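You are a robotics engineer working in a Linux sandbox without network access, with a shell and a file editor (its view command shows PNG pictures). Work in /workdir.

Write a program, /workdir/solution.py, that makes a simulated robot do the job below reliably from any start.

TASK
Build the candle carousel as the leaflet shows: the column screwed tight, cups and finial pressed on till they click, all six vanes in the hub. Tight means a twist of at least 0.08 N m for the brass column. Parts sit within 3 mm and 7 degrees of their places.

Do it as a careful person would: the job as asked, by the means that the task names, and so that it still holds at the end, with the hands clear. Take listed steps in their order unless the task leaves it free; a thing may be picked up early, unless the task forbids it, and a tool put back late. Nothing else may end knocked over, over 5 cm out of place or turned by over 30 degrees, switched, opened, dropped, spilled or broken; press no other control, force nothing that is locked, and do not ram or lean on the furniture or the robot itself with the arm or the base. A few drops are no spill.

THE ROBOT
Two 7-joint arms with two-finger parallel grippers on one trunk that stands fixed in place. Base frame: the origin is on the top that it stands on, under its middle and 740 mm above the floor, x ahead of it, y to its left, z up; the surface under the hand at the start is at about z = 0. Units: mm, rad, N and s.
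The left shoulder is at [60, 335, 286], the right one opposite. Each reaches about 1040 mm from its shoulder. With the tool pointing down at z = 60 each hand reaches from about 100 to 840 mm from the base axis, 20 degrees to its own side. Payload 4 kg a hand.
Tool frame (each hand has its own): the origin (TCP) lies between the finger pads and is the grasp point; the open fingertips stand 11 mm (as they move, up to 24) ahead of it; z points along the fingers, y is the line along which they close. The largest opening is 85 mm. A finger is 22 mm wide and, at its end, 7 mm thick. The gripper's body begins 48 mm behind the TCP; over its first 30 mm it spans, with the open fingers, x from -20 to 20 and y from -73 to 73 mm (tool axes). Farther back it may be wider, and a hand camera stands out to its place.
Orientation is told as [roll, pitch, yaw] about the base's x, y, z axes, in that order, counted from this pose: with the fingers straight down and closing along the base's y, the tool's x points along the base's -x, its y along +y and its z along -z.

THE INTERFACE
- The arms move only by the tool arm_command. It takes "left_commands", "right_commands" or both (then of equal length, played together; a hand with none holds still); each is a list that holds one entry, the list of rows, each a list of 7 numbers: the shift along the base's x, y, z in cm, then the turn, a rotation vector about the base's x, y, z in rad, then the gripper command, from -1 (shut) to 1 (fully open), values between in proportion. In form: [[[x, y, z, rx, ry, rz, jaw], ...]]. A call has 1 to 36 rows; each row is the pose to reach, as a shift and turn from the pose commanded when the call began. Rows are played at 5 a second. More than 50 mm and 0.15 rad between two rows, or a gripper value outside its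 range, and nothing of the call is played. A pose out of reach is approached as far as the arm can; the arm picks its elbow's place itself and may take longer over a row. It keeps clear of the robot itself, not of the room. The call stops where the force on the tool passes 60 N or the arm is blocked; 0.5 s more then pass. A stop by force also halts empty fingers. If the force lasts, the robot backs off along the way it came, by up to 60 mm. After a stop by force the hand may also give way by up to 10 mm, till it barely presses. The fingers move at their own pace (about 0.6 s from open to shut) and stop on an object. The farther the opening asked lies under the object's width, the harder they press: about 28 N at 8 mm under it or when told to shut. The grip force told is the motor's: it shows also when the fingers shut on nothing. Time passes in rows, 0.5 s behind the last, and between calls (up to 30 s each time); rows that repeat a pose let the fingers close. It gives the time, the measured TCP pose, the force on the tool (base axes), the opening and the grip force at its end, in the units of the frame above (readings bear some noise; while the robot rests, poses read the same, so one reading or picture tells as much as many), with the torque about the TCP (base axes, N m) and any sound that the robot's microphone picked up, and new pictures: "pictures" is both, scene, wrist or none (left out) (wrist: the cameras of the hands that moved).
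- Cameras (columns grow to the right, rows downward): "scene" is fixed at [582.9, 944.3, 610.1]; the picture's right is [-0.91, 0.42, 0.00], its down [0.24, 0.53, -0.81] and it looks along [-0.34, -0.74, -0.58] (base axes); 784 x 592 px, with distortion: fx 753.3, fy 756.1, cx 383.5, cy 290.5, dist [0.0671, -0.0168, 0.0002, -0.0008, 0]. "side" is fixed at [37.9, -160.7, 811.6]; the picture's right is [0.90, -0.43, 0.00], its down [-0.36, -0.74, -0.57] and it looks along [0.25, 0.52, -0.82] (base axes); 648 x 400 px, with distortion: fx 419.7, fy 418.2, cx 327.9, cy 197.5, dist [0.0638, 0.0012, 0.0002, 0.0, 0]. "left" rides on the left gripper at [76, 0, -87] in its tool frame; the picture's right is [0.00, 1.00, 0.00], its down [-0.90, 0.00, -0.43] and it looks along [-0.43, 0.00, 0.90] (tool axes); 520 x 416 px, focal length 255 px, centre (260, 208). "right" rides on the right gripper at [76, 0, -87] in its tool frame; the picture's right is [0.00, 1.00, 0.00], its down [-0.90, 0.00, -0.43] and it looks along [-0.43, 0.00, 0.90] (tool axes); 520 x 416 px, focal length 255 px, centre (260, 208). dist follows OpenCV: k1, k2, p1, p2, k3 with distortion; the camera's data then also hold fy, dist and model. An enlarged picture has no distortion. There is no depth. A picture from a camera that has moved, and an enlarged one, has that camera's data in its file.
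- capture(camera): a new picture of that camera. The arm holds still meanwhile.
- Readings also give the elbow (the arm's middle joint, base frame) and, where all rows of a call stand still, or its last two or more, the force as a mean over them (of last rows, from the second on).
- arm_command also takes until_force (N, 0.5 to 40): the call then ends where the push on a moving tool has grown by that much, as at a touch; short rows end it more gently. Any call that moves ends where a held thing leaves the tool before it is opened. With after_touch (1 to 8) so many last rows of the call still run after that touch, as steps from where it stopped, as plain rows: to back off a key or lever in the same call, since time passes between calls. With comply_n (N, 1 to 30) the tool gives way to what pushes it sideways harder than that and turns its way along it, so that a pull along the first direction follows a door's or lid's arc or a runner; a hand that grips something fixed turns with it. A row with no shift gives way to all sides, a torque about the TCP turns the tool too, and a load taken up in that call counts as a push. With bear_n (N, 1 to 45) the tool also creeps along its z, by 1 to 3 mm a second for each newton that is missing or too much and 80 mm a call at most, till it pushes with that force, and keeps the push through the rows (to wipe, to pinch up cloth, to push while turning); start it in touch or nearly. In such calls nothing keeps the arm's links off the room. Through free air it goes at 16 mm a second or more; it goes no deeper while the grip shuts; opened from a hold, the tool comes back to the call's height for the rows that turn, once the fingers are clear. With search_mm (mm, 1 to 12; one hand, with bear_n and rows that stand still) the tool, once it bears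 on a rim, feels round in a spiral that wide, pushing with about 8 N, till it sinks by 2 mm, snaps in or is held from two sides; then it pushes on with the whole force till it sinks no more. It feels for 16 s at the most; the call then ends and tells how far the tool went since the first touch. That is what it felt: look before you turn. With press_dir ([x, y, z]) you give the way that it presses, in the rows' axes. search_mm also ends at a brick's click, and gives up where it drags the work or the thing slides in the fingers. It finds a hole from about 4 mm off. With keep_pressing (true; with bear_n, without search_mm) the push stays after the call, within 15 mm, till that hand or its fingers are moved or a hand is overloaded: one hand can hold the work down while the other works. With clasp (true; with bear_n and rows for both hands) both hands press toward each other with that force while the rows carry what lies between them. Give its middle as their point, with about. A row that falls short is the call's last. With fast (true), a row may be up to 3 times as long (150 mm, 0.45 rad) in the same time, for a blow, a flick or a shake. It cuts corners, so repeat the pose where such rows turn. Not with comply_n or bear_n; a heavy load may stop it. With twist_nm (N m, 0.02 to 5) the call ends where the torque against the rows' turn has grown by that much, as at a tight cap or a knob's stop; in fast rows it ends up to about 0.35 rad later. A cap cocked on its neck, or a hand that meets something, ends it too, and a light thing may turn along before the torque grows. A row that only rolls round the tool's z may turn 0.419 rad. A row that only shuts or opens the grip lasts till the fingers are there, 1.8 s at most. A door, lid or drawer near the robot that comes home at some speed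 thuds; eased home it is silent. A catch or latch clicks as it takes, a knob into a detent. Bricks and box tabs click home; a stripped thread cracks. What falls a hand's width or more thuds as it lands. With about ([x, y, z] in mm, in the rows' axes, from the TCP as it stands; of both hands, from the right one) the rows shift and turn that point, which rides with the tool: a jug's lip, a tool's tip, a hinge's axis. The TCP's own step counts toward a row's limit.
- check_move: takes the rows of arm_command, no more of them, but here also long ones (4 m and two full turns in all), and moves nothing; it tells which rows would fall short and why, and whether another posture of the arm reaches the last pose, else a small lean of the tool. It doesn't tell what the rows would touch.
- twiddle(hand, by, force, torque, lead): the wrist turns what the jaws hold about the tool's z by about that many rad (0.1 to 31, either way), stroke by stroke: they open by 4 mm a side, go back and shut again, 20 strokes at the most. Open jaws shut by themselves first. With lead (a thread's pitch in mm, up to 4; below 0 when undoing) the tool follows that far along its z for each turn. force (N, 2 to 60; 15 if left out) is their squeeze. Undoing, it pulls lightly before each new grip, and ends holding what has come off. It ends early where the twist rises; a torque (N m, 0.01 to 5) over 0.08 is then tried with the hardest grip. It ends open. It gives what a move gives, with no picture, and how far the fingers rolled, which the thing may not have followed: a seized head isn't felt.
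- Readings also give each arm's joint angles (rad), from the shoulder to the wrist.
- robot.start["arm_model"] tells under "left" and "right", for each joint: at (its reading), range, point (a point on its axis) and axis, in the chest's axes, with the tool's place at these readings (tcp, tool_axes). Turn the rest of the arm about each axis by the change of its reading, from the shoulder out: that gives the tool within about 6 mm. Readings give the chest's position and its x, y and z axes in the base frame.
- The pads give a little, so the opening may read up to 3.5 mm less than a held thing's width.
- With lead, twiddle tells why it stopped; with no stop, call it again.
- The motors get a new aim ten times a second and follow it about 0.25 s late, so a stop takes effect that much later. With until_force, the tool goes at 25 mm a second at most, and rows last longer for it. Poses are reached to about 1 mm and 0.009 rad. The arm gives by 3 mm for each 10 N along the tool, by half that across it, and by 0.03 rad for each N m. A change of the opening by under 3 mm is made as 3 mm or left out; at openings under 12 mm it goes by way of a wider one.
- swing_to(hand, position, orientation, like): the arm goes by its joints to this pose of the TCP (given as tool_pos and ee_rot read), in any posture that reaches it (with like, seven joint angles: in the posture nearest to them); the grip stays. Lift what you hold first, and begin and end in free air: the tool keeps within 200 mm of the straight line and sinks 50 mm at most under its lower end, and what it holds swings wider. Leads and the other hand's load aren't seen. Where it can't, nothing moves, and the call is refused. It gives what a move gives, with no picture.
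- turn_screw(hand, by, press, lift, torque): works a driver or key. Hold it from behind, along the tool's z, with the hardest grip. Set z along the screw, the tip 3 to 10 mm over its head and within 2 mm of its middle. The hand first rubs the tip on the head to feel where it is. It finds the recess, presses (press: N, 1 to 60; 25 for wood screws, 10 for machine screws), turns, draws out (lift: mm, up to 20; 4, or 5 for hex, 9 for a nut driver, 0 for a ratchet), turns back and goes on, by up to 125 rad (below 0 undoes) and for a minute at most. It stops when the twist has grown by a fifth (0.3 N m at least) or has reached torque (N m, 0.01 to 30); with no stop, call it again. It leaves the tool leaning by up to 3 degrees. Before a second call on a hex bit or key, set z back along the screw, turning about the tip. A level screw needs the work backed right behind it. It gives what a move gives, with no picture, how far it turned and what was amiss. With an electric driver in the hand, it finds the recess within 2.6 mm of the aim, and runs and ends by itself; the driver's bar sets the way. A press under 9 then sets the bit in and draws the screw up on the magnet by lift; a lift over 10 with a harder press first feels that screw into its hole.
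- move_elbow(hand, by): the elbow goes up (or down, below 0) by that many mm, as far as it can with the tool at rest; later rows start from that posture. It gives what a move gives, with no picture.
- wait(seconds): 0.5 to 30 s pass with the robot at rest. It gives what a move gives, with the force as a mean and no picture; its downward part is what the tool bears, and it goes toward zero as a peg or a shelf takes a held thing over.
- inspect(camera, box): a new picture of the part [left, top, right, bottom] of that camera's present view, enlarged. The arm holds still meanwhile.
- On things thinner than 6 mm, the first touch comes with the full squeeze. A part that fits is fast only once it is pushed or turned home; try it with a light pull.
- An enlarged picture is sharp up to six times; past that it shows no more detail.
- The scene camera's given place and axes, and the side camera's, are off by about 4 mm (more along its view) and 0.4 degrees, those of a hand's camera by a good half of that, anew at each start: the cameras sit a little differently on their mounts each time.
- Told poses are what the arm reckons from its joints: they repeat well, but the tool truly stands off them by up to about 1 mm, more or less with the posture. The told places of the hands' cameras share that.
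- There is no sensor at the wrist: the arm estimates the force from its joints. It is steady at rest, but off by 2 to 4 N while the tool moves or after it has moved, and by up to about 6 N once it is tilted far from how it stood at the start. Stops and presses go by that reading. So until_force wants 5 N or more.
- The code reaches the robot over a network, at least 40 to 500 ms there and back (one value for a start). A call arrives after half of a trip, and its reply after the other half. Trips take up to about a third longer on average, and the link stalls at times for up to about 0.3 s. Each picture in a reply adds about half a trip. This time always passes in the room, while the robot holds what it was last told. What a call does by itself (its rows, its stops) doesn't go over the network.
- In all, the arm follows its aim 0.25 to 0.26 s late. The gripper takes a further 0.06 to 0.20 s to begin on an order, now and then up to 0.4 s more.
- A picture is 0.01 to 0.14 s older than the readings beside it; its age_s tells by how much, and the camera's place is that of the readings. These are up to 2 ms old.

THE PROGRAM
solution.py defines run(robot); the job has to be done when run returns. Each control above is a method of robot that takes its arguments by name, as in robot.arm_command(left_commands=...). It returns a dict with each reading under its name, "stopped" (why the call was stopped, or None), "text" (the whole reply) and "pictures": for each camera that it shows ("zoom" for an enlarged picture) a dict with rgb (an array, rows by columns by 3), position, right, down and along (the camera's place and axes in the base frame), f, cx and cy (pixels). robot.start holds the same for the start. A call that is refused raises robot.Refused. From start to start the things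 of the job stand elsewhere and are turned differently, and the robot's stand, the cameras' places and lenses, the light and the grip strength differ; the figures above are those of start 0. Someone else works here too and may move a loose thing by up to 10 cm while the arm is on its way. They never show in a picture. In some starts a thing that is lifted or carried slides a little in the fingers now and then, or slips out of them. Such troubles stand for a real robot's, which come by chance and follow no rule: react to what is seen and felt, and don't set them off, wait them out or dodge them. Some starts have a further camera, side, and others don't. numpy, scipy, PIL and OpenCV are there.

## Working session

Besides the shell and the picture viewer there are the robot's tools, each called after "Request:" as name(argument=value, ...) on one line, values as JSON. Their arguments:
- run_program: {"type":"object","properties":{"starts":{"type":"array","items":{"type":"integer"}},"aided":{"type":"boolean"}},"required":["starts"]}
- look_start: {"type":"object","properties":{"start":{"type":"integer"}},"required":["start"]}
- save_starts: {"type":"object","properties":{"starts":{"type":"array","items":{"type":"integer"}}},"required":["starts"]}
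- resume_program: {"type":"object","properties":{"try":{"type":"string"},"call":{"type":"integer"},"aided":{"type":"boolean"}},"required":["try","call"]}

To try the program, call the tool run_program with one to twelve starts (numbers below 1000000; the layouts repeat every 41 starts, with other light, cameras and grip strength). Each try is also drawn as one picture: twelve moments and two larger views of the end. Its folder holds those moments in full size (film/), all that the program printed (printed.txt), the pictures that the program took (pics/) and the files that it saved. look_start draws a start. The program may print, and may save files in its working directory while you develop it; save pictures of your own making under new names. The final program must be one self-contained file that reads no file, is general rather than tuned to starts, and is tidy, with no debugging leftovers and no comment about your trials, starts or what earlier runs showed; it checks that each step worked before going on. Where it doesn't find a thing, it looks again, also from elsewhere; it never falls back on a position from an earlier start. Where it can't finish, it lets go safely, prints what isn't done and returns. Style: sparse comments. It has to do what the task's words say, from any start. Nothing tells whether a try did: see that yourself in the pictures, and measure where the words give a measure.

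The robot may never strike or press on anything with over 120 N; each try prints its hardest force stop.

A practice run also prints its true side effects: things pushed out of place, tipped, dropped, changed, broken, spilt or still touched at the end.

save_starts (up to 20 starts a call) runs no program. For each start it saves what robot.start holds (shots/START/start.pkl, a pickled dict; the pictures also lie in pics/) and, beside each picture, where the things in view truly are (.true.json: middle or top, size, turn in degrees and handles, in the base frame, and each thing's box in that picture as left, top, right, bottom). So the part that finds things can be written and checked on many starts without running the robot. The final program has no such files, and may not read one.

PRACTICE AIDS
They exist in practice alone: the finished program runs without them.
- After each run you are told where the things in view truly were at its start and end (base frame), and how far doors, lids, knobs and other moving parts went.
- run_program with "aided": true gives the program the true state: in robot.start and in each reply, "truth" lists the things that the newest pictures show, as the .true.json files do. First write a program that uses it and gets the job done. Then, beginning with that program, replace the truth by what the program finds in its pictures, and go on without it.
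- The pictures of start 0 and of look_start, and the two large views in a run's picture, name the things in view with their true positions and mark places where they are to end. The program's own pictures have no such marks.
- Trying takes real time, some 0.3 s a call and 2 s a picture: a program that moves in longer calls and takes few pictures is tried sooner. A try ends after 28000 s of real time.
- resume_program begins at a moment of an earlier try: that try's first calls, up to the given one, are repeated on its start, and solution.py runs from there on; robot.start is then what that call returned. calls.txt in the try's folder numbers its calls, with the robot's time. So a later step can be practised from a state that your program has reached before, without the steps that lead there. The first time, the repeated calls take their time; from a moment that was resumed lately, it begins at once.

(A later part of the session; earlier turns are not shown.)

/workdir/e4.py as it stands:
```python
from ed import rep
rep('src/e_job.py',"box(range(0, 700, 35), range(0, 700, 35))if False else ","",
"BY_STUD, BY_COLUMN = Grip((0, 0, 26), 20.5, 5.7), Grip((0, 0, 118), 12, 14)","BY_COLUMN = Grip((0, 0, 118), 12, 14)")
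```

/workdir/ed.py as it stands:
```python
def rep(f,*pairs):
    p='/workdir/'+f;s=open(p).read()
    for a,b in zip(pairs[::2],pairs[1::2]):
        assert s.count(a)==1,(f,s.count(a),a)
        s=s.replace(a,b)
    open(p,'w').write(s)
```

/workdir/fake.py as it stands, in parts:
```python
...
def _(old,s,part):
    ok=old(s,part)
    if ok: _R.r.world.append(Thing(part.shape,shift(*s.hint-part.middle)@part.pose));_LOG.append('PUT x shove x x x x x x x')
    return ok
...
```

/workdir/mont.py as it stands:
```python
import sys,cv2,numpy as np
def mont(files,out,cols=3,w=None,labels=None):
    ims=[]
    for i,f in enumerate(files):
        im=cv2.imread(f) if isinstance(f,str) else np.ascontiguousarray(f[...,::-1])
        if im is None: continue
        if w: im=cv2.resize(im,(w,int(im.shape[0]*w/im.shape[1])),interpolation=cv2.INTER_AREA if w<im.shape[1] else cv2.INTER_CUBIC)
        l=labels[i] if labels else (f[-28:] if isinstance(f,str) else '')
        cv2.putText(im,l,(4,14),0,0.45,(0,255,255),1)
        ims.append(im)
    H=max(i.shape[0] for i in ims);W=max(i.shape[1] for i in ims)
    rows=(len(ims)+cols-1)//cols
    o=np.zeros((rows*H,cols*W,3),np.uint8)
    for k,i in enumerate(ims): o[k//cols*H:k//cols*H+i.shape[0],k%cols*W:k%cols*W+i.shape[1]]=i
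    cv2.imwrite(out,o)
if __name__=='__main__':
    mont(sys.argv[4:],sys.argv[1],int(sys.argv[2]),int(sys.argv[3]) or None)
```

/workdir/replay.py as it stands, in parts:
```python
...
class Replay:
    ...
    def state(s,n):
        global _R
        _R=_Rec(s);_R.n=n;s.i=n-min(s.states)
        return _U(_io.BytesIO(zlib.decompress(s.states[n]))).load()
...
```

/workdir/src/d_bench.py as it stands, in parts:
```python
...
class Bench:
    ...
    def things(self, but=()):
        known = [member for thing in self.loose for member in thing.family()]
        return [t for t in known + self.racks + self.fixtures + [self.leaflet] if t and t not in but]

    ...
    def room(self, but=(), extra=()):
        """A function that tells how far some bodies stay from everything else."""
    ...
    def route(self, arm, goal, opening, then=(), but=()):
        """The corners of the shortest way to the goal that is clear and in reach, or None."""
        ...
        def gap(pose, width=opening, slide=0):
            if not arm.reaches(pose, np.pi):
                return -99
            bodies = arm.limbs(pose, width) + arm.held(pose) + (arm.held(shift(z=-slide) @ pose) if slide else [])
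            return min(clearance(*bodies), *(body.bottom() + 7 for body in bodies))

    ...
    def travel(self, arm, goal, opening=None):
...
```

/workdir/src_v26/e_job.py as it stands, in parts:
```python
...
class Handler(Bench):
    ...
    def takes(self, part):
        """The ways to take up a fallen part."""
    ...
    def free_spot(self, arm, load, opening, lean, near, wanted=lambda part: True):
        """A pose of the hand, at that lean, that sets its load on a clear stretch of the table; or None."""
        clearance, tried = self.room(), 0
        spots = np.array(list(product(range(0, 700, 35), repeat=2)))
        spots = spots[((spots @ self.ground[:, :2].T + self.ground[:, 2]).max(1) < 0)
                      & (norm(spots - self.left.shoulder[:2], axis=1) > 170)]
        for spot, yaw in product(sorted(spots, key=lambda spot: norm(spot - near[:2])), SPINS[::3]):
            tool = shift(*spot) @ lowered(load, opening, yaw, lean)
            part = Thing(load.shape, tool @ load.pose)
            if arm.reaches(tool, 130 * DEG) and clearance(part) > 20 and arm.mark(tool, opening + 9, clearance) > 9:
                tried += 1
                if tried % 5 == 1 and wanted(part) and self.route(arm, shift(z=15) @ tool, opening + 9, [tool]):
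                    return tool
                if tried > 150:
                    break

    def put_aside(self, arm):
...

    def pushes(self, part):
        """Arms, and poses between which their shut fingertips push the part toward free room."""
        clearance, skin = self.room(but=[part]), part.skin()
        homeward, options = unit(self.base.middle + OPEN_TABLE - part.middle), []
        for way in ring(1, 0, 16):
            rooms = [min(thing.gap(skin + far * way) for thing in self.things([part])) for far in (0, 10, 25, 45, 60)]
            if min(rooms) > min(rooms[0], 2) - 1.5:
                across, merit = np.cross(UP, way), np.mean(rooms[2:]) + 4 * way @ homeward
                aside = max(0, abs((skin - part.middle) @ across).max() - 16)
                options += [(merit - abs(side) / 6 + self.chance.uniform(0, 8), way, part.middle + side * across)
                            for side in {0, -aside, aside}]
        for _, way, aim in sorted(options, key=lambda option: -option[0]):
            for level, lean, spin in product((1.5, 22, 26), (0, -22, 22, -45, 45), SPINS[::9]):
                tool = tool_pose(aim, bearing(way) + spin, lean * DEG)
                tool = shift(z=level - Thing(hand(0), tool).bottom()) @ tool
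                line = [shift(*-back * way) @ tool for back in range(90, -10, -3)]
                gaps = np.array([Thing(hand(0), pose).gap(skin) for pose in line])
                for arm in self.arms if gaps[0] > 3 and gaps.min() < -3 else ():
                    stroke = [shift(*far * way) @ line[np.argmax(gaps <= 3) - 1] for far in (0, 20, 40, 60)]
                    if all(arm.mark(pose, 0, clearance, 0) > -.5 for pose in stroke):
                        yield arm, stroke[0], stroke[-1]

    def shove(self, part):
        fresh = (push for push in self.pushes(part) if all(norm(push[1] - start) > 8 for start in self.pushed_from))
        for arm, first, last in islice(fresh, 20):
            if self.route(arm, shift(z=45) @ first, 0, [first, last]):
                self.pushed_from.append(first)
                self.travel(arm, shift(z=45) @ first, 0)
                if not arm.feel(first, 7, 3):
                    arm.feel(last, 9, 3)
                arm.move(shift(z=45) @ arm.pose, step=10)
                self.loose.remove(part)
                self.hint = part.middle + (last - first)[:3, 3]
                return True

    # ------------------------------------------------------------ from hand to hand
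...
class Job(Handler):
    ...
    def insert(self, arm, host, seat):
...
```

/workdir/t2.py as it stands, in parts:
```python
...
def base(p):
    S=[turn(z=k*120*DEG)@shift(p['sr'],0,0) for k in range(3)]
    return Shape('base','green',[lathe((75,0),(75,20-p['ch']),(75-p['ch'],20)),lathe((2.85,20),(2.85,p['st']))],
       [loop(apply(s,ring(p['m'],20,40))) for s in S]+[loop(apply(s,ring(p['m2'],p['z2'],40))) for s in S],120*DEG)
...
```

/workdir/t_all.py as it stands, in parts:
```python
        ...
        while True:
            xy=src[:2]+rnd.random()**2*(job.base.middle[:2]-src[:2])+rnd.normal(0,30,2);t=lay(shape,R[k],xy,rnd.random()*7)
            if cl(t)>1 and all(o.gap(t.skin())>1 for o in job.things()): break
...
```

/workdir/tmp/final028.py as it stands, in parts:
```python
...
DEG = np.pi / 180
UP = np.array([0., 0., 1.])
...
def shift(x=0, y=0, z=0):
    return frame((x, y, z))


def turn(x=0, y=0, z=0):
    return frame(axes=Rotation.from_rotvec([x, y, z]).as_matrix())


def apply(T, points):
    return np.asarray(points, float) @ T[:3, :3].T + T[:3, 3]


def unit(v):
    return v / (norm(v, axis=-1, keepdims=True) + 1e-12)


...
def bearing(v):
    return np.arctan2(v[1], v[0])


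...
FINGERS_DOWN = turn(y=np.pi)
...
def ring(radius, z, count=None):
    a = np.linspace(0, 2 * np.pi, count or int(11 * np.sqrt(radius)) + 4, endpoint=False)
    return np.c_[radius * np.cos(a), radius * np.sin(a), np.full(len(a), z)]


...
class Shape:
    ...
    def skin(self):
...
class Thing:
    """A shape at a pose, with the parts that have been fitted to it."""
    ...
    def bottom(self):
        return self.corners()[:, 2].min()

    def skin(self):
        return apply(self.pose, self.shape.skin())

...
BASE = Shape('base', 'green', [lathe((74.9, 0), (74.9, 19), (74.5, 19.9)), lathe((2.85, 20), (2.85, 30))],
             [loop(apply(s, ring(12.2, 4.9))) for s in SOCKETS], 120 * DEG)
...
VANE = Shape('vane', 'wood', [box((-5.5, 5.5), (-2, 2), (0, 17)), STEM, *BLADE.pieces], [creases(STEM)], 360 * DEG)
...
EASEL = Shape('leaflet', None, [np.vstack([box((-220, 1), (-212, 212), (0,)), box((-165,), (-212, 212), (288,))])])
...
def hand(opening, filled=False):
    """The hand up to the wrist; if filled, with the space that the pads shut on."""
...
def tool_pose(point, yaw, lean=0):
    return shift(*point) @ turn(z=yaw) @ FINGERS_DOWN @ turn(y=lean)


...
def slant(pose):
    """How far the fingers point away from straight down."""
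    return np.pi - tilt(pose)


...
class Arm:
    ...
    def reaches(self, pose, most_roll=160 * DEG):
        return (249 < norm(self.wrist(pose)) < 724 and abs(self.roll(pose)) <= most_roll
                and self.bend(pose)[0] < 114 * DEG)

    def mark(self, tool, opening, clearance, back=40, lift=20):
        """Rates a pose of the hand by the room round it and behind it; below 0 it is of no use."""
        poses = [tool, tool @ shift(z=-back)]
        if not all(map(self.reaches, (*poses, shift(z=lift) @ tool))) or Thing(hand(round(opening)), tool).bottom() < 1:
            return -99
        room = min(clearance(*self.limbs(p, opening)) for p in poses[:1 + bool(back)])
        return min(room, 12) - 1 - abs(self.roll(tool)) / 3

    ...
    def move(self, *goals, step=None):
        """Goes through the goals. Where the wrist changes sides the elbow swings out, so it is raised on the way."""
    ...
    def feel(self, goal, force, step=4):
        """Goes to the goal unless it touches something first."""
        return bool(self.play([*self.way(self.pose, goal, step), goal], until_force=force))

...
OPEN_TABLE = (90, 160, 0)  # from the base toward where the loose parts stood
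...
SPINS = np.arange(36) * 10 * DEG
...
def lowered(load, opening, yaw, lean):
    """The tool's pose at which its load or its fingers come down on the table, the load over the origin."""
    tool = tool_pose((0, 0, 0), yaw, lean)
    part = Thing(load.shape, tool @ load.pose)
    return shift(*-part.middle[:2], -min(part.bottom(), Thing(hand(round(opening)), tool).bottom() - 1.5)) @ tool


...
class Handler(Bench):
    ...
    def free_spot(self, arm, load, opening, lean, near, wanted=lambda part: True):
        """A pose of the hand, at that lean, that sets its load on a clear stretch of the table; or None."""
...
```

```bash
cd /workdir; F='check_move\|advance\|heard\|move_elbow\|feel off\|confirm base\|view '; grep -v "$F" runs/030_start421/log.txt | tail -42 | head -28 | cut -c1-170; echo; grep -v "$F" runs/030_start413/log.txt | grep -B6 -A3 "farther" | cut -c1-170; echo; grep -v "$F" runs/030_start422/log.txt | grep -B8 -A3 "fell short" | cut -c1-170; echo; grep -v "$F" runs/030_start416/log.txt | tail -42 | head -18| cut -c1-170
```

```text
[868 1277s]   confirm vane 0.69 at [263.  246.  162.9] err [ 0.  -0.   0.9] tilt 1.9/2 yaw 155/155.0
[870 1277s] PICK right vane [141.1  84.6   8. ] tilt 2 lean 2 yaw 135
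[876 1284s]   confirm vane 0.80 at [167.2  59.1  24.1] err [0.2 0.1 0.1] tilt 2.0/2 yaw -45/-45.0
[888 1299s]   load vane 0.65 moved [-0.4 -0.4  0. ] at [376.2 226.7 204. ] err [ 0.2 -0.3 -1. ] tilt 1.7/2 yaw 33/34.0 op 4.0
[888 1299s]   confirm hub 0.60 at [313.8 222.8 157. ] err [-0.2 -0.2  0. ] tilt 0.3/1 yaw -25/-25.0
[896 1311s]   confirm vane 0.79 at [360.3 254.4 160.4] err [ 0.3 -0.6  1.4] tilt 1.8/5 yaw 35/35.0
[898 1311s] PICK right vane [102.   45.7   8. ] tilt 2 lean 2 yaw -45
[903 1317s]   confirm vane 0.82 at [129.2  19.8  24.1] err [ 1.2 -0.2  0.1] tilt 2.0/2 yaw -45/-45.0
[917 1335s]   load vane 0.52 moved [-0.1 -0.1 -0. ] at [286.4 164.8 204.5] err [-0.6 -0.2 -0.5] tilt 0.4/1 yaw -145/-145.0 op 4.0
[917 1335s]   confirm hub 0.68 at [313.8 222.6 157. ] err [-0.2 -0.4  0. ] tilt 2.0/3 yaw -27/-25.0
[924 1347s]   confirm vane 0.75 at [267.7 192.3 163.2] err [-0.3  0.3  0.2] tilt 1.1/1 yaw -146/-147.0
[924 1347s] RESCUE vane
[924 1347s] RESCUE vane
[924 1347s] SHOVE vane
[933 1376s] LOOK_OVER
[953 1390s]   STRAY vane 0.41 bottom 1.4 up [ 0.2 -1.  -0. ] at [ 75.4 139.5  12.3] err [ 0.4 -0.5 -0.7] tilt 92.2/103 yaw -88/-88.0
[965 1406s]   STRAY vane 0.49 bottom 1.8 up [ 0.2 -0.9 -0.3] at [ 75.4 139.6  16.2] err [ 0.4 -0.4  3.2] tilt 107.2/103 yaw -87/-88.0
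[965 1406s] RESCUE vane
[966 1406s] PICK right vane [ 56.6 176.1  12.4] tilt 107 lean 19 yaw -92
[970 1419s]   confirm vane 0.61 at [ 75.2 140.   14.2] err [ 0.2 -0.   1.2] tilt 105.1/103 yaw -89/-88.0
[981 1433s]   got 15.7
[981 1433s] HAND_OVER   
[983 1438s] MISHAP the hands could not meet
[983 1438s] PUT_ASIDE 
[983 1438s] MISHAP there is no free spot for the vane
[983 1438s] PUT_ASIDE 
[983 1438s] MISHAP there is no free spot for the vane
[983 1438s] PUT_ASIDE 

[448 677s]   confirm vane 0.63 at [319.2 191.5 161.9] err [ 1.2 -0.5  2.9] tilt 1.5/5 yaw -91/-91.0
[450 677s] PICK right vane [ 24.5 202.4   8. ] tilt 2 lean 2 yaw 135
[454 682s]   confirm vane 0.80 at [ 50.7 176.8  24.1] err [-0.3  0.8  0.1] tilt 2.0/2 yaw -45/-45.0
[466 694s] DROP vane at [ 31.4 184.   85.9]
[467 696s] MISHAP the vane slipped out of the fingers
[467 696s] LOOK_OVER
[473 701s] REFUSED arm_command row 1 steps farther than a row can; nothing moved
[473 701s] MISHAP row 1 steps farther than a row can; nothing moved
[473 701s] LOOK_OVER
[501 715s]   STRAY vane 0.46 bottom 0.3 up [-0.2 -1.   0. ] at [ 63.4 181.2  21.1] err [1.4 1.2 0.1] tilt 87.9/89 yaw -48/-48.0
[503 715s] PICK right vane [-14.5 163.5   8. ] tilt 2 lean 2 yaw 135

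[674 977s]   got 11.5
[674 977s] HAND_OVER   
[690 1009s]   MEET 0.14 [403.4 280.9 242.9] slants 37 37 shifted [0. 0. 0.] at [428.1 256.4 224.5] err [ 0.1 -0.6 -0.5] tilt 36.7/37 yaw -19/-18.0
[699 1022s]   load vane 0.62 moved [-0.  -0.2  0. ] at [342.8 289.  202.7] err [-0.2 -0.  -1.3] tilt 0.8/0 yaw 93/94.0 op 4.1
[699 1022s]   confirm hub 0.49 at [314.3 231.1 157. ] err [0.3 0.1 0. ] tilt 2.1/3 yaw -24/153.0
[708 1034s]   confirm vane 0.81 at [310.2 287.1 159.7] err [0.2 0.1 0.7] tilt 2.7/5 yaw 94/94.0
[708 1034s] RESCUE vane
[711 1039s] PICK right vane [-29.4  99.3   3. ] tilt 90 lean 0 yaw -111
[715 1044s] MISHAP the right hand fell short
[715 1044s] RESCUE vane
[717 1044s] PICK right vane [-29.4  99.3   3. ] tilt 90 lean 0 yaw -111
[721 1048s]   confirm vane 0.73 at [  9.6 103.2  10.3] err [-0.4  0.2  0.3] tilt 89.9/90 yaw -21/-21.0

[738 1079s]   STRAY vane 0.55 bottom 1.8 up [ 0.2 -1.  -0. ] at [246.6 154.8  12.3] err [-0.4 -1.2  2.3] tilt 90.1/90 yaw 99/100.0
[738 1079s] RESCUE vane
[739 1079s] PICK right vane [269.9 121.9   3. ] tilt 90 lean 7 yaw 9
[744 1096s]   confirm vane 0.76 at [247.1 156.   10.1] err [ 0.1 -0.   0.1] tilt 90.0/90 yaw 99/100.0
[752 1108s]   got 11.1
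[752 1108s] HAND_OVER   
[769 1142s]   MEET 0.08 [404.5 284.8 241.8] slants 41 40 shifted [0. 0. 0.] at [429.4 260.4 222.9] err [-0.6 -0.6 -0.1] tilt 39.9/40 yaw -15/-14.0
[776 1149s] DROP vane at [397.3 284.2 245.7]
[777 1152s] MISHAP the vane slipped out of the fingers
[777 1152s] LOOK_OVER
[796 1165s]   STRAY vane 0.54 bottom -0.3 up [ 0.2 -1.   0. ] at [399.4 253.5  10. ] err [ 1.4 -0.5 -0. ] tilt 89.3/90 yaw -100/-100.0
[796 1165s] RESCUE vane
[796 1165s] SHOVE vane
[796 1165s] MISHAP no hand can take the vane
[796 1165s] RESCUE vane
[796 1165s] SHOVE vane
[796 1165s] MISHAP no hand can take the vane
[796 1165s] RESCUE vane
```

```bash
cd /workdir && cat > /tmp/q.py <<'EOF'
exec(open('/workdir/replay.py').read())
R=Replay('030_start421')
n=sorted(R.states)[-1]
job=R.state(n)
arm=job.right
print(n,arm.pose.round(1), arm.load.pose.round(2), arm.joints,arm.opening,job.hint,job.left.pose[:3,3],job.left.staying,arm.staying)
print([ (R.log[i][0], R.log[i][2]['text'][:150]) for i in range(n-2,n+1)])
job.robot.check_move=lambda **k:{'text':'every row is in reach'}
t=time.time();print(job.free_spot(arm,arm.load,arm.opening,0,job.base.middle+OPEN_TABLE),time.time()-t)
clearance=job.room();spots = np.array(list(product(range(0, 700, 35), repeat=2)))
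spots = spots[((spots @ job.ground[:, :2].T + job.ground[:, 2]).max(1) < 0)& (norm(spots - job.left.shoulder[:2], axis=1) > 170)]
near=job.base.middle+OPEN_TABLE;k=0
for spot in sorted(spots, key=lambda spot: norm(spot - near[:2])):
  ok=[]
  for yaw in SPINS[::3]:
    tool = shift(*spot) @ lowered(arm.load, arm.opening, yaw, 0)
    part = Thing(VANE, tool @ arm.load.pose)
    if arm.reaches(tool, 130 * DEG) and clearance(part) > 20 and arm.mark(tool, arm.opening + 9, clearance) > 9:
        ok.append((round(yaw/DEG),int(job.route(arm, shift(z=15) @ tool, arm.opening + 9, [tool]) is not None)))
  if ok: print(spot,ok)
EOF
python /tmp/q.py
```

```text
983 [[   0.     1.     0.   190.1]
 [   1.    -0.    -0.  -110.6]
 [  -0.     0.    -1.   359.8]
 [   0.     0.     0.     1. ]] [[ -0.9  -0.3  -0.    6.2]
 [ -0.   -0.    1.  -24.5]
 [ -0.3   0.9   0.   28.9]
 [  0.    0.    0.    1. ]] [0.812, -0.133, -0.185, 1.806, -0.021, 1.468, 0.576] 15.7 None [350.4 599.7 339.2] False False
[('arm_command', 'clock: 1433.0\nleft_tool_pos: [350.4, 599.5, 339.3]\nleft_ee_rot: [0.0, -0.003, -0.787]\nleft_ft_force: [0.6, 1.5, 1.7]\nleft_wrist_torque: [-0.08, 0.0, -'), ('check_move', 'every row is in reach'), ('arm_command', 'clock: 1437.6\nleft_tool_pos: [350.5, 599.5, 339.3]\nleft_ee_rot: [0.0, -0.003, -0.787]\nleft_ft_force: [0.5, 1.5, 1.6]\nleft_wrist_torque: [-0.09, -0.01,')]
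None 2.176499605178833
[280 350] [(0, 0)]
[245 350] [(180, 0)]
[175 175] [(0, 1), (330, 1)]
```

```bash
cd /workdir && cat > /tmp/e.py <<'EOF'
import sys; sys.path.insert(0,'/workdir')
from ed import rep
rep('src/e_job.py',
'''        clearance, tried = self.room(), 0
''','''        clearance, options = self.room(), []
''',
'''            if arm.reaches(tool, 130 * DEG) and clearance(part) > 20 and arm.mark(tool, opening + 9, clearance) > 9:
                tried += 1
                if tried % 5 == 1 and wanted(part) and self.route(arm, shift(z=15) @ tool, opening + 9, [tool]):
                    return tool
                if tried > 150:
                    break
''','''            if arm.reaches(tool, 150 * DEG) and len(options) < 240 and (gap := clearance(part)) > 8:
                room = arm.mark(tool, opening + 9, clearance)
                if room > 3:
                    cramped = gap <= 20 or room <= 9 or not arm.reaches(tool, 130 * DEG)
                    options.append(((cramped, len(options) % 5), tool, part))
        for _, tool, part in sorted(options, key=lambda option: option[0])[:30]:
            if wanted(part) and self.route(arm, shift(z=15) @ tool, opening + 9, [tool]):
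                return tool
''')
EOF
python /tmp/e.py; sed -i '/^clearance=job.room/,$d' /tmp/q.py; python /tmp/q.py | tail -5;  cat > /tmp/q3.py <<'EOF'
exec(open('/workdir/replay.py').read())
R=Replay('030_start416')
n=sorted(R.states)[-1]
job=R.state(n);job.robot.check_move=lambda **k:{'text':'every row is in reach'}
v=[t for t in job.loose if t.shape is VANE][0]
print(v.pose.round(2), job.leaflet.pose.round(2), job.base.pose[:3,3], EASEL.low, EASEL.high, BASE.high)
print([(t.shape.name,round(t.gap(v.skin()),1)) for t in job.things([v]) if t.gap(v.skin())<20])
T=list(job.takes(v));print(len(T),[(t.arm.side,round(t.room,1),round(slant(t.tool)/DEG)) for t in T][:10])
P=list(job.pushes(v));print(len(P),[(p[0].side,p[1][:3,3].round(),p[2][:3,3].round()) for p in P][:5])
im=np.full((900,900,3),255,np.uint8)
for t in job.things():
    for p in t.skin():
        z=p[2];cv2.circle(im,(int((p[0]-150)*2),int(900-(p[1]-30)*2)),1,(0,0,255) if t is v else (int(min(255,z*1.2)),int(max(0,200-z)),0),-1)
cv2.imwrite('tmp/m.png',im)
EOF
python /tmp/q3.py
```

```text
[('arm_command', 'clock: 1433.0\nleft_tool_pos: [350.4, 599.5, 339.3]\nleft_ee_rot: [0.0, -0.003, -0.787]\nleft_ft_force: [0.6, 1.5, 1.7]\nleft_wrist_torque: [-0.08, 0.0, -'), ('check_move', 'every row is in reach'), ('arm_command', 'clock: 1437.6\nleft_tool_pos: [350.5, 599.5, 339.3]\nleft_ee_rot: [0.0, -0.003, -0.787]\nleft_ft_force: [0.5, 1.5, 1.6]\nleft_wrist_torque: [-0.09, -0.01,')]
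[[ -0.9   0.5   0.  154.1]
 [  0.5   0.9  -0.  195.2]
 [ -0.    0.   -1.   32.7]
 [  0.    0.    0.    1. ]] 2.73482084274292
[[ -0.2  -0.    1.  388.2]
 [ -1.   -0.2  -0.2 291.8]
 [  0.2  -1.    0.    3. ]
 [  0.    0.    0.    1. ]] [[ -0.6  -0.8  -0.  402.5]
 [  0.8  -0.6  -0.  101.6]
 [ -0.   -0.    1.   -0. ]
 [  0.    0.    0.    1. ]] [323.9 248.2   0. ] [-220. -212.    0.] [  1. 212. 288.] [74.9 74.9 30. ]
[('base', np.float64(-0.5)), ('cup', np.float64(4.7)), ('candle', np.float64(9.1))]
0 []
0 []
```

View /workdir/tmp/m.png

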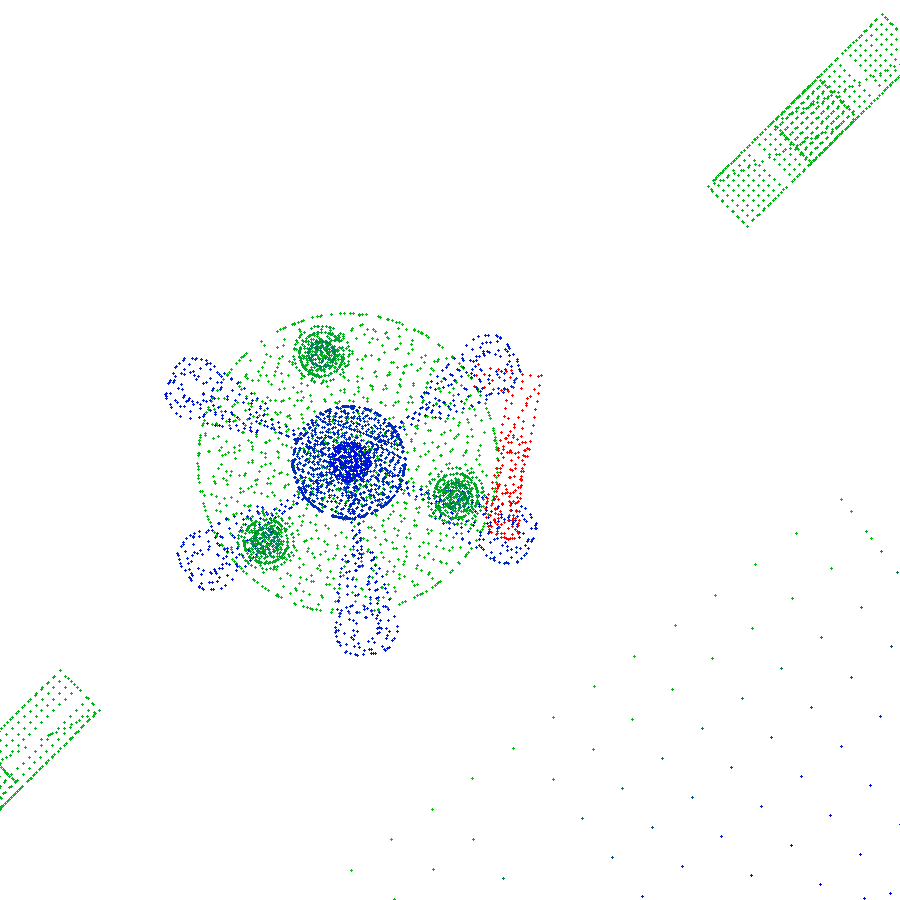

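```bash
cd /workdir && cat > /tmp/e.py <<'EOF'
import sys; sys.path.insert(0,'/workdir')
from ed import rep
rep('src/e_job.py',
'''        for _, way, aim in sorted(options, key=lambda option: -option[0]):
            for level, lean, spin in product((1.5, 22, 26), (0, -22, 22, -45, 45), SPINS[::9]):
                tool = tool_pose(aim, bearing(way) + spin, lean * DEG)
                tool = shift(z=level - Thing(hand(0), tool).bottom()) @ tool
                line = [shift(*-back * way) @ tool for back in range(90, -10, -3)]
                gaps = np.array([Thing(hand(0), pose).gap(skin) for pose in line])
                for arm in self.arms if gaps[0] > 3 and gaps.min() < -3 else ():
                    stroke = [shift(*far * way) @ line[np.argmax(gaps <= 3) - 1] for far in (0, 20, 40, 60)]
                    if all(arm.mark(pose, 0, clearance, 0) > -.5 for pose in stroke):
                        yield arm, stroke[0], stroke[-1]
''','''        options.sort(key=lambda option: -option[0])
        usual = list(product((0, -22, 22, -45, 45), SPINS[::9]))
        oblique = list(product((-35, 35, -52, 52), np.delete(SPINS[::3], np.s_[::3])))
        for stances, (_, way, aim), level in product((usual, oblique), options, (1.5, 22, 26)):
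            for lean, spin in stances:
                tool = tool_pose(aim, bearing(way) + spin, lean * DEG)
                tool = shift(z=level - Thing(hand(0), tool).bottom()) @ tool
                arms = [arm for arm in self.arms if arm.mark(tool, 0, clearance, 0) > -9]
                line = [shift(*-back * way) @ tool for back in range(90, -10, -3)]
                gaps = np.array([Thing(hand(0), pose).gap(skin) for pose in line] if arms else [0])
                for arm in arms if gaps[0] > 3 and gaps.min() < -3 else ():
                    stroke = [shift(*far * way) @ line[np.argmax(gaps <= 3) - 1] for far in (0, 20, 40, 60)]
                    if all(arm.mark(pose, 0, clearance, 0) > -.5 for pose in stroke):
                        yield arm, stroke[0], stroke[-1]
''')
EOF
python /tmp/e.py; sed -i '/^im=np.full/,$d' /tmp/q3.py; cat >> /tmp/q3.py <<'EOF'
for a,f,l in P[:30]: print(a.side,f[:3,3].round(),(l-f)[:3,3].round(),f[:3,2].round(2),job.route(a,shift(z=45)@f,0,[f,l]) is not None, job.route(a,f@shift(z=-45),0,[f,l]) is not None)
EOF
time python /tmp/q3.py
```

```text
[[ -0.2  -0.    1.  388.2]
 [ -1.   -0.2  -0.2 291.8]
 [  0.2  -1.    0.    3. ]
 [  0.    0.    0.    1. ]] [[ -0.6  -0.8  -0.  402.5]
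 [  0.8  -0.6  -0.  101.6]
 [ -0.   -0.    1.   -0. ]
 [  0.    0.    0.    1. ]] [323.9 248.2   0. ] [-220. -212.    0.] [  1. 212. 288.] [74.9 74.9 30. ]
[('base', np.float64(-0.5)), ('cup', np.float64(4.7)), ('candle', np.float64(9.1))]
0 []
0 []
real	0m25.492s
user	0m25.769s
sys	0m0.044s
```

```bash
cd /workdir && sed -i '/^T=list/,$d' /tmp/q3.py; cat >> /tmp/q3.py <<'EOF'
skin=v.skin();cl=job.room(but=[v])
for way in ring(1,0,16):
    print(round(bearing(way)/DEG),[round(min(t.gap(skin+far*way) for t in job.things([v]))) for far in (0,10,25,45,60)],end='; ')
print()
for name,pt in (('blade end',(402,203,0)),('peg',(400,300,0)),('stem',(412,280,0)),('inner',(390,280,20))):
  res=[]
  for lean,d,roll in product((0,15,25,35,45,55,62),range(0,360,15),(0,45,90,135,180,225,270,315)):
    tool=shift(*pt)@turn(z=d*DEG)@turn(y=lean*DEG)@turn(z=roll*DEG)@FINGERS_DOWN@shift(z=-24)
    tool=shift(z=pt[2]+1.5-Thing(hand(0),tool).bottom())@tool
    for a in job.arms:
        m=a.mark(tool,0,cl,0)
        if m>-.5: res.append((a.side[0],lean,d,roll,round(m)))
  print(name,len(res),res[::max(1,len(res)//14)])
EOF
time python /tmp/q3.py | tail -6
```

```text
[('base', np.float64(-0.5)), ('cup', np.float64(4.7)), ('candle', np.float64(9.1))]
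0 [-1, 8, 22, 25, 25]; 23 [-1, 9, 21, 25, 25]; 45 [-1, 7, 16, 25, 25]; 68 [-1, 4, 8, 15, 22]; 90 [-1, 1, 0, 0, 3]; 112 [-1, -2, -6, -10, -10]; 135 [-1, -5, -10, -10, -10]; 158 [-1, -8, -10, -10, -10]; 180 [-1, -8, -10, -10, -10]; -158 [-1, -8, -10, -10, -10]; -135 [-1, -7, -10, -10, -10]; -113 [-1, -6, -7, -7, -7]; -90 [-1, -5, -6, -6, -6]; -67 [-1, -1, 0, 6, 13]; -45 [-1, 2, 9, 21, 24]; -23 [-1, 6, 16, 25, 25]; 
blade end 128 [('l', 25, 0, 90, 2), ('l', 25, 300, 90, 2), ('l', 25, 345, 90, 3), ('l', 35, 15, 90, 3), ('l', 35, 30, 225, 2), ('l', 35, 270, 315, 1), ('l', 45, 0, 315, 4), ('l', 45, 30, 135, 2), ('l', 45, 45, 270, 2), ('r', 45, 255, 315, 1), ('l', 55, 30, 225, 3), ('l', 55, 60, 45, 0), ('l', 62, 30, 180, 10), ('l', 62, 45, 270, 3), ('l', 62, 225, 180, 8)]
peg 292 [('l', 25, 0, 90, 3), ('l', 25, 90, 180, 1), ('l', 35, 15, 315, 5), ('l', 35, 75, 45, 6), ('l', 35, 120, 135, 1), ('l', 45, 0, 45, 5), ('l', 45, 30, 315, 5), ('l', 45, 75, 270, 5), ('l', 45, 120, 180, 2), ('l', 55, 15, 45, 7), ('l', 55, 60, 90, 6), ('l', 55, 105, 90, 4), ('l', 62, 0, 270, 7), ('l', 62, 60, 180, 11), ('l', 62, 105, 135, 4)]
stem 280 [('l', 25, 0, 90, 5), ('l', 25, 60, 90, 4), ('l', 35, 0, 135, 7), ('l', 35, 45, 90, 7), ('l', 35, 90, 225, 2), ('l', 35, 330, 135, 7), ('l', 45, 15, 135, 7), ('l', 45, 60, 135, 6), ('l', 45, 105, 225, 3), ('l', 55, 15, 180, 11), ('l', 55, 60, 225, 8), ('l', 55, 105, 225, 3), ('l', 62, 30, 90, 11), ('l', 62, 75, 270, 8)]
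inner 219 [('l', 35, 0, 90, 1), ('l', 35, 75, 90, 2), ('l', 45, 0, 45, 0), ('l', 45, 30, 90, 2), ('l', 45, 60, 180, 1), ('l', 45, 105, 45, 2), ('l', 45, 345, 315, 2), ('l', 55, 30, 0, 3), ('l', 55, 60, 45, 4), ('l', 55, 90, 180, 8), ('l', 55, 120, 315, 1), ('l', 62, 15, 180, 11), ('l', 62, 45, 135, 9), ('l', 62, 75, 180, 11), ('l', 62, 105, 225, 8)]
real	0m26.990s
user	0m27.287s
sys	0m0.022s
```

```bash
cd /workdir && cat > /tmp/e.py <<'EOF'
import sys; sys.path.insert(0,'/workdir')
from ed import rep
rep('src/e_job.py',
'''        usual = list(product((0, -22, 22, -45, 45), SPINS[::9]))
        oblique = list(product((-35, 35, -52, 52), np.delete(SPINS[::3], np.s_[::3])))
        for stances, (_, way, aim), level in product((usual, oblique), options, (1.5, 22, 26)):
            for lean, spin in stances:
                tool = tool_pose(aim, bearing(way) + spin, lean * DEG)
''','''        square = np.array(list(product((0, -22, 22, -45, 45), (0, 90, 180, 270), [0])))
        oblique = self.chance.uniform((25, 0, 0), (55, 360, 360), (60, 3))
        for stances, (_, way, aim), level in product((square, oblique), options, (1.5, 22, 26)):
            for lean, spin, roll in stances * DEG:
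                tool = tool_pose(aim, bearing(way) + spin, lean) @ turn(z=roll)
''',
'''            if self.route(arm, shift(z=45) @ first, 0, [first, last]):
                self.pushed_from.append(first)
                self.travel(arm, shift(z=45) @ first, 0)
                if not arm.feel(first, 7, 3):
                    arm.feel(last, 9, 3)
                arm.move(shift(z=45) @ arm.pose, step=10)
                self.loose.remove(part)
                self.hint = part.middle + (last - first)[:3, 3]
                return True
''','''            for away in shift(z=45), shift(*-45 * first[:3, 2]):
                if self.route(arm, away @ first, 0, [first, last]):
                    self.pushed_from.append(first)
                    self.travel(arm, away @ first, 0)
                    if not arm.feel(first, 7, 3):
                        arm.feel(last, 9, 3)
                    arm.move(away @ arm.pose, step=10)
                    self.loose.remove(part)
                    self.hint = part.middle + (last - first)[:3, 3]
                    return True
''')
EOF
python /tmp/e.py; sed -i '/^skin=v.skin/,$d' /tmp/q3.py; cat >> /tmp/q3.py <<'EOF'
for k in range(2):
  t=time.time();P=list(job.pushes(v));print(len(P),time.time()-t)
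  for a,f,l in P[:8]: print(a.side,f[:3,3].round(),(l-f)[:3,3].round(),f[:3,2].round(2),job.route(a,shift(z=45)@f,0,[f,l]) is not None, job.route(a,f@shift(z=-45),0,[f,l]) is not None)
EOF
time python /tmp/q3.py | tail -20
```

```text
[[ -0.2  -0.    1.  388.2]
 [ -1.   -0.2  -0.2 291.8]
 [  0.2  -1.    0.    3. ]
 [  0.    0.    0.    1. ]] [[ -0.6  -0.8  -0.  402.5]
 [  0.8  -0.6  -0.  101.6]
 [ -0.   -0.    1.   -0. ]
 [  0.    0.    0.    1. ]] [323.9 248.2   0. ] [-220. -212.    0.] [  1. 212. 288.] [74.9 74.9 30. ]
[('base', np.float64(-0.5)), ('cup', np.float64(4.7)), ('candle', np.float64(9.1))]
0 39.293654918670654
0 39.08344316482544
real	1m18.946s
user	1m19.184s
sys	0m0.052s
```

```bash
cd /workdir && grep -n "def pushes" -A28 src/e_job.py | head -5; python - <<'EOF'
s=open('/workdir/src/e_job.py').read()
a=s.index("    def pushes(self, part):");b=s.index("    def shove(self, part):")
new='''    def push_lines(self, part):
        """Ways to push the part toward free room: direction, aim, stroke, and the hand's height and attitude."""
        skin, homeward, options = part.skin(), unit(self.base.middle + OPEN_TABLE - part.middle), []
        for way in ring(1, 0, 16):
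            rooms = [min(thing.gap(skin + far * way) for thing in self.things([part])) for far in (0, 10, 25, 45, 60)]
            if min(rooms) > min(rooms[0], 2) - 1.5:
                across, merit = np.cross(UP, way), np.mean(rooms[2:]) + 4 * way @ homeward
                aside = max(0, abs((skin - part.middle) @ across).max() - 16)
                options += [(merit - abs(side) / 6 + self.chance.uniform(0, 8), way, part.middle + side * across)
                            for side in {0, -aside, aside}]
        options.sort(key=lambda option: -option[0])
        for (_, way, aim), level, lean, spin in product(options, (1.5, 22, 26), (0, -22, 22, -45, 45), SPINS[::9]):
            yield way, aim, 60, level, turn(z=spin) @ turn(y=-lean * DEG)
        # A part that is hemmed in may still be nudged with the hand held askew.
        for _, way, aim in options * 150:
            x, y, lean, spin, roll = self.chance.uniform((-20, -20, .4, 0, 0), (20, 20, .95, 2 * np.pi, 2 * np.pi))
            yield way, aim + (x, y, 0), 30, 1.5, turn(z=spin) @ turn(y=lean) @ turn(z=roll)

    def pushes(self, part):
        """Arms, and poses between which their shut fingertips push the part."""
        clearance, skin = self.room(but=[part]), part.skin()
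        for way, aim, length, level, attitude in self.push_lines(part):
            tool = shift(*aim) @ turn(z=bearing(way)) @ attitude @ FINGERS_DOWN
            tool = shift(*-apply(tool, (0, 0, 20))[:2] + aim[:2], level - Thing(hand(0), tool).bottom()) @ tool
            line = [shift(*-back * way) @ tool for back in range(90, -10, -3)]
            arms = [arm for arm in self.arms if arm.reaches(tool)]
            gaps = np.array([Thing(hand(0), pose).gap(skin) for pose in line] if arms else [0])
            for arm in arms if gaps[0] > 3 and gaps.min() < -3 else ():
                stroke = [shift(*far * way) @ line[np.argmax(gaps <= 3) - 1] for far in np.linspace(0, length, 4)]
                if all(arm.mark(pose, 0, clearance, 0) > -.5 for pose in stroke):
                    yield arm, stroke[0], stroke[-1]

'''
open('/workdir/src/e_job.py','w').write(s[:a]+new+s[b:])
EOF
sed -i 's/for k in range(2)/for k in range(1)/' /tmp/q3.py; time python /tmp/q3.py | tail -10
```

```text
270:    def pushes(self, part):
271-        """Arms, and poses between which their shut fingertips push the part toward free room."""
272-        clearance, skin = self.room(but=[part]), part.skin()
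273-        homeward, options = unit(self.base.middle + OPEN_TABLE - part.middle), []
274-        for way in ring(1, 0, 16):
[('base', np.float64(-0.5)), ('cup', np.float64(4.7)), ('candle', np.float64(9.1))]
30 42.55819344520569
left [407. 310.  28.] [ 11. -28.   0.] [-0.4 -0.1 -0.9] False False
left [410. 192.  29.] [11. 28.  0.] [-0.5  0.  -0.9] False True
left [414. 188.  27.] [ 0. 30.  0.] [-0.4  0.2 -0.9] False True
left [421. 202.  27.] [ 0. 30.  0.] [-0.5 -0.4 -0.8] True True
left [423. 201.  29.] [ 0. 30.  0.] [-0.4 -0.2 -0.9] False True
left [411. 304.  27.] [ 11. -28.   0.] [-0.5  0.3 -0.8] False True
left [409. 303.  29.] [ 11. -28.   0.] [-0.6 -0.1 -0.8] True True
left [405. 312.  25.] [ 11. -28.   0.] [-0.5 -0.3 -0.8] False True
real	0m43.833s
user	0m44.090s
sys	0m0.050s
```

```bash
cd /workdir && cat > /tmp/e.py <<'EOF'
import sys; sys.path.insert(0,'/workdir')
from ed import rep
rep('src/e_job.py',
'''turn(z=spin) @ turn(y=-lean * DEG)''','''turn(z=spin) @ turn(y=lean * DEG)''',
'''            tool = shift(*aim) @ turn(z=bearing(way)) @ attitude @ FINGERS_DOWN
            tool = shift(*-apply(tool, (0, 0, 20))[:2] + aim[:2], level - Thing(hand(0), tool).bottom()) @ tool
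''','''            tool = shift(*aim) @ turn(z=bearing(way)) @ attitude @ FINGERS_DOWN @ shift(z=-20)
            tool = shift(z=level - Thing(hand(0), tool).bottom()) @ tool
''')
EOF
python /tmp/e.py; sed -e 's/xy=src\[:2\]+rnd.random()\*\*2\*(job.base.middle\[:2\]-src\[:2\])+rnd.normal(0,30,2)/ang=rnd.random()*7;xy=job.base.middle[:2]+rnd.uniform(75,125)*np.array([np.cos(ang),np.sin(ang)])/' t_all.py > t_rim.py; export OMP_NUM_THREADS=1 OPENBLAS_NUM_THREADS=1; (timeout 240 python t_rim.py VANE 100 200 > tmp/a1.txt 2>&1 &  timeout 240 python t_rim.py VANE,CUP,FINIAL,CANDLE,HUB 200 300 > tmp/a2.txt 2>&1; wait); wc -l tmp/a1.txt tmp/a2.txt; cat tmp/a1.txt tmp/a2.txt | grep  "shove\|FAIL\|CRASH\|\['" | sed 's/ x x x x x x x//g' | cut -c1-250
```

```text
  43 tmp/a1.txt
  38 tmp/a2.txt
  81 total
100 30 vane rest 2 [277. 345.] gap 9 5s ok [] shove | PICK left t133 l7 y143
102 18 vane rest 1 [236. 323.] gap 12 6s ok ['the hands could not meet'] PICK left t90 l36 y-154 | PUT vane t60 d0.0 l0 | PICK left t90 l0 y120
108 0 vane rest 0 [322. 358.] gap 21 6s ok ['the hands could not meet'] PICK left t90 l30 y-98 | PUT vane t60 d-0.0 l0 | PICK left t90 l0 y-150
122 34 vane rest 1 [267. 322.] gap 21 5s ok ['the hands could not meet'] PICK left t90 l37 y-87 | PUT vane t128 d0.0 l0 | PICK left t133 l37 y-127
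125 18 vane rest 1 [270. 311.] gap 2 11s ok [] shove | PICK right t90 l52 y72
126 11 vane rest 2 [236. 337.] gap 10 10s ok ['the hands could not meet'] PICK left t133 l37 y-88 | PUT vane t171 d-0.0 l0 | PICK right t133 l37 y-150
130 29 vane rest 2 [301. 303.] gap 4 4s ok [] shove | PICK left t133 l37 y-84
135 19 vane rest 1 [257. 114.] gap 2 20s ok [] shove | shove | PICK right t90 l0 y18
141 15 vane rest 0 [227. 184.] gap 20 9s ok ['the hands could not meet'] PICK right t90 l22 y-144 | PUT vane t113 d-0.0 l0 | PICK right t90 l0 y-60
210 10 vane rest 2 [209. 301.] gap 14 5s ok [] shove | PICK right t133 l0 y-53
225 34 vane rest 1 [222. 216.] gap 12 9s ok ['the hands could not meet'] PICK right t90 l30 y20 | PUT vane t120 d-0.0 l0 | PICK right t133 l7 y-37
227 15 finial rest 1 [418. 254.] gap 13 16s ok [] shove | PICK right t111 l15 y-51 | PUT finial t90 d3.0 l36 | PICK left t111 l45 y-150 | PUT finial t15 d5.5 l51 | PICK left t0 l0 y-160
230 24 vane rest 2 [240. 336.] gap 3 10s ok [] shove | shove | PICK left t133 l45 y-138
235 27 vane rest 1 [243. 142.] gap 11 15s ok ['the hands could not meet'] PICK left t90 l30 y29 | PUT vane t120 d0.0 l0 | PICK left t133 l37 y-97
237 31 finial rest 1 [260. 304.] gap 18 5s ok [] shove | PICK left t111 l45 y-146 | PUT finial t15 d5.5 l51 | PICK left t0 l0 y-170
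```

```bash
cd /workdir && python - <<'EOF'
import pickle,numpy as np
np.set_printoptions(precision=2,suppress=True,linewidth=160)
log,st=pickle.load(open('runs/030_start413/record.pkl','rb'))
for i in range(467,477):
    n,kw,r=log[i]
    rows=[v for k,v in kw.items() if 'commands' in k]
    print(i,n,[k for k in kw],np.array(rows[0][0])[[0,-1]].tolist().__repr__()[:0] if rows else '', (len(rows[0][0]),np.array(rows[0][0][0]),np.array(rows[0][0][-1])) if rows else '', r if isinstance(r,str) else (np.array(r['right_tool_pos']),np.array(r['right_ee_rot']),np.array(r['right_joint angles']),r['stopped'],r['text'][-150:] if n=='check_move' else ''))
log,st=pickle.load(open('runs/030_start422/record.pkl','rb'))
for i in range(709,717):
    n,kw,r=log[i]
    rows=[v for k,v in kw.items() if 'commands' in k]
    print(i,n, (len(rows[0][0]),np.array(rows[0][0][-1])) if rows else '', r if isinstance(r,str) else (np.array(r['right_tool_pos']),np.array(r['right_ee_rot']),np.array(r['right_joint angles']),r['stopped'],r['text'][-150:] if n=='check_move' else ''))
EOF
```

```text
467 arm_command ['right_commands']  (5, array([ 0.05, -1.22,  1.46, -0.  , -0.  ,  0.  , -0.68]), array([ 1.45, -1.88,  3.6 ,  0.  , -0.  ,  0.12, -0.68])) (array([ 45.2, 177.7, 107.3]), array([-0.  , -0.03,  2.48]), array([ 1.72,  0.67,  0.22,  1.6 , -0.21,  0.87, -2.08]), None, '')Traceback (most recent call last):
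  File "<stdin>", line 7, in <module>
KeyError: 'right_tool_pos'
```

```bash
cd /workdir && python - <<'EOF'
import pickle,numpy as np
np.set_printoptions(precision=2,suppress=True,linewidth=200)
for run,rg in (('030_start413',range(468,477)),('030_start422',range(711,717))):
  log,st=pickle.load(open(f'runs/{run}/record.pkl','rb'))
  for i in rg:
    n,kw,r=log[i]
    rows=[v for k,v in kw.items() if 'commands' in k]
    print(i,n,[k[0] for k in kw], (len(rows[0][0]),np.array(rows[0][0][0]),np.array(rows[0][0][-1])) if rows else '', r if isinstance(r,str) else r['text'][-100:] if 'right_tool_pos' not in r else (np.array(r['right_tool_pos']),np.array(r['right_ee_rot']),np.array(r['right_joint angles']),r['stopped']))
EOF
```

```text
468 check_move ['r'] (10, array([ 0.  ,  0.  ,  6.  , -0.  , -0.  , -0.  , -0.68]), array([24.32, 10.43, 14.77,  0.03, -0.03,  3.02, -0.68])) every row is in reach
469 check_move ['r'] (10, array([ 0.  ,  0.  ,  6.  , -0.  , -0.  , -0.  , -0.68]), array([24.32, 10.43, 14.77,  0.03, -0.03,  3.02, -0.68])) every row is in reach
470 arm_command ['r'] (5, array([ 0.  ,  0.  ,  3.  , -0.  , -0.  , -0.  , -0.68]), array([ 0.  ,  0.  , 12.  ,  0.  ,  0.  ,  0.  , -0.68])) (array([ 45.1, 177.4, 228. ]), array([-0.  , -0.03,  2.48]), array([ 1.74,  0.52,  0.25,  1.43, -0.16,  1.19, -2.13]), None)
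471 arm_command ['r'] (1, array([0., 0., 0., 0., 0., 0., 1.]), array([0., 0., 0., 0., 0., 0., 1.])) (array([ 45.1, 177.4, 227.7]), array([-0.  , -0.03,  2.48]), array([ 1.74,  0.52,  0.25,  1.43, -0.16,  1.19, -2.13]), None)
472 arm_command ['r'] (23, array([ 0.98,  0.34,  0.24,  0.  , -0.  ,  0.13,  1.  ]), array([22.5 ,  7.84,  5.41,  0.03, -0.03,  2.89,  1.  ])) (array([ 95.5, 195. , 239.6]), array([-0.01, -0.02,  3.13]), array([ 1.55,  0.56,  0.1 ,  1.32, -0.07,  1.25, -1.46]), None)
473 arm_command ['r'] (4, array([18.44,  6.42,  4.46,  0.01, -0.02,  2.37,  1.  ]), array([19.29,  8.7 ,  1.54,  0.01, -0.02,  2.37,  1.  ])) row 1 steps farther than a row can; nothing moved
474 check_move ['r'] (7, array([ 0.,  0.,  0., -0., -0., -0.,  1.]), array([19.29,  8.7 ,  1.54,  0.01, -0.02,  2.37,  1.  ])) eet the other arm; short by 42.0 mm and 0.471 rad; another posture of the arm reaches the last pose)
475 check_move ['r'] (7, array([ 0. ,  0. ,  1.2, -0. , -0. , -0. ,  1. ]), array([19.29,  8.7 ,  1.54,  0.01, -0.02,  2.37,  1.  ]))  meet the other arm; short by 12.0 mm and 0.0 rad; another posture of the arm reaches the last pose)
476 check_move ['r'] (7, array([ 0. ,  0. ,  1.2, -0. , -0. , -0. ,  1. ]), array([19.29,  8.7 ,  1.54,  0.01, -0.02,  2.37,  1.  ]))  meet the other arm; short by 12.0 mm and 0.0 rad; another posture of the arm reaches the last pose)
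711 check_move ['r'] (8, array([ 0.  ,  0.  ,  0.  ,  0.  ,  0.  ,  0.  , -0.52]), array([-21.85,  21.31, -33.47,   0.  ,   0.  ,  -0.37,  -0.52])) every row is in reach
712 check_move ['r'] (7, array([ 0.  ,  0.  ,  0.  ,  0.  ,  0.  ,  0.  , -0.52]), array([-21.85,  21.31, -29.1 ,   0.  ,   0.  ,  -0.37,  -0.52])) every row is in reach
713 arm_command ['r'] (1, array([ 0.  ,  0.  ,  0.  ,  0.  ,  0.  ,  0.  , -0.46]), array([ 0.  ,  0.  ,  0.  ,  0.  ,  0.  ,  0.  , -0.46])) (array([ 190.6, -110.4,  360.2]), array([ 0.  , -0.01, -1.57]), array([ 0.71, -0.13, -0.27,  1.8 , -0.03,  1.47,  0.6 ]), None)
714 arm_command ['r'] (12, array([-1.99,  1.94, -2.64,  0.  ,  0.  , -0.03, -0.46]), array([-21.87,  21.3 , -29.08,   0.01,   0.  ,  -0.37,  -0.46])) (array([ 17.5,  58. , 130.3]), array([ 0.  ,  0.  , -1.86]), array([ 1.35,  0.47, -0.44,  1.94,  0.28,  0.78, -0.67]), None)
715 arm_command ['r'] (4, array([-1.52,  1.49, -2.03, -0.  ,  0.  , -0.03, -0.46]), array([-4.56,  4.46, -6.09, -0.  ,  0.  , -0.08, -0.46])) (array([ 18. ,  57.9, 130.6]), array([-0.  ,  0.  , -1.86]), array([ 1.35,  0.47, -0.44,  1.95,  0.28,  0.78, -0.67]), None)
716 check_move ['r'] (4, array([ 0.  ,  0.  ,  0.  , -0.  , -0.  , -0.  , -0.46]), array([ -4.61,   4.47, -10.49,  -0.  ,  -0.  ,  -0.08,  -0.46])) t the robot's body; short by 89.0 mm and 0.07 rad; another posture of the arm reaches the last pose)
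```

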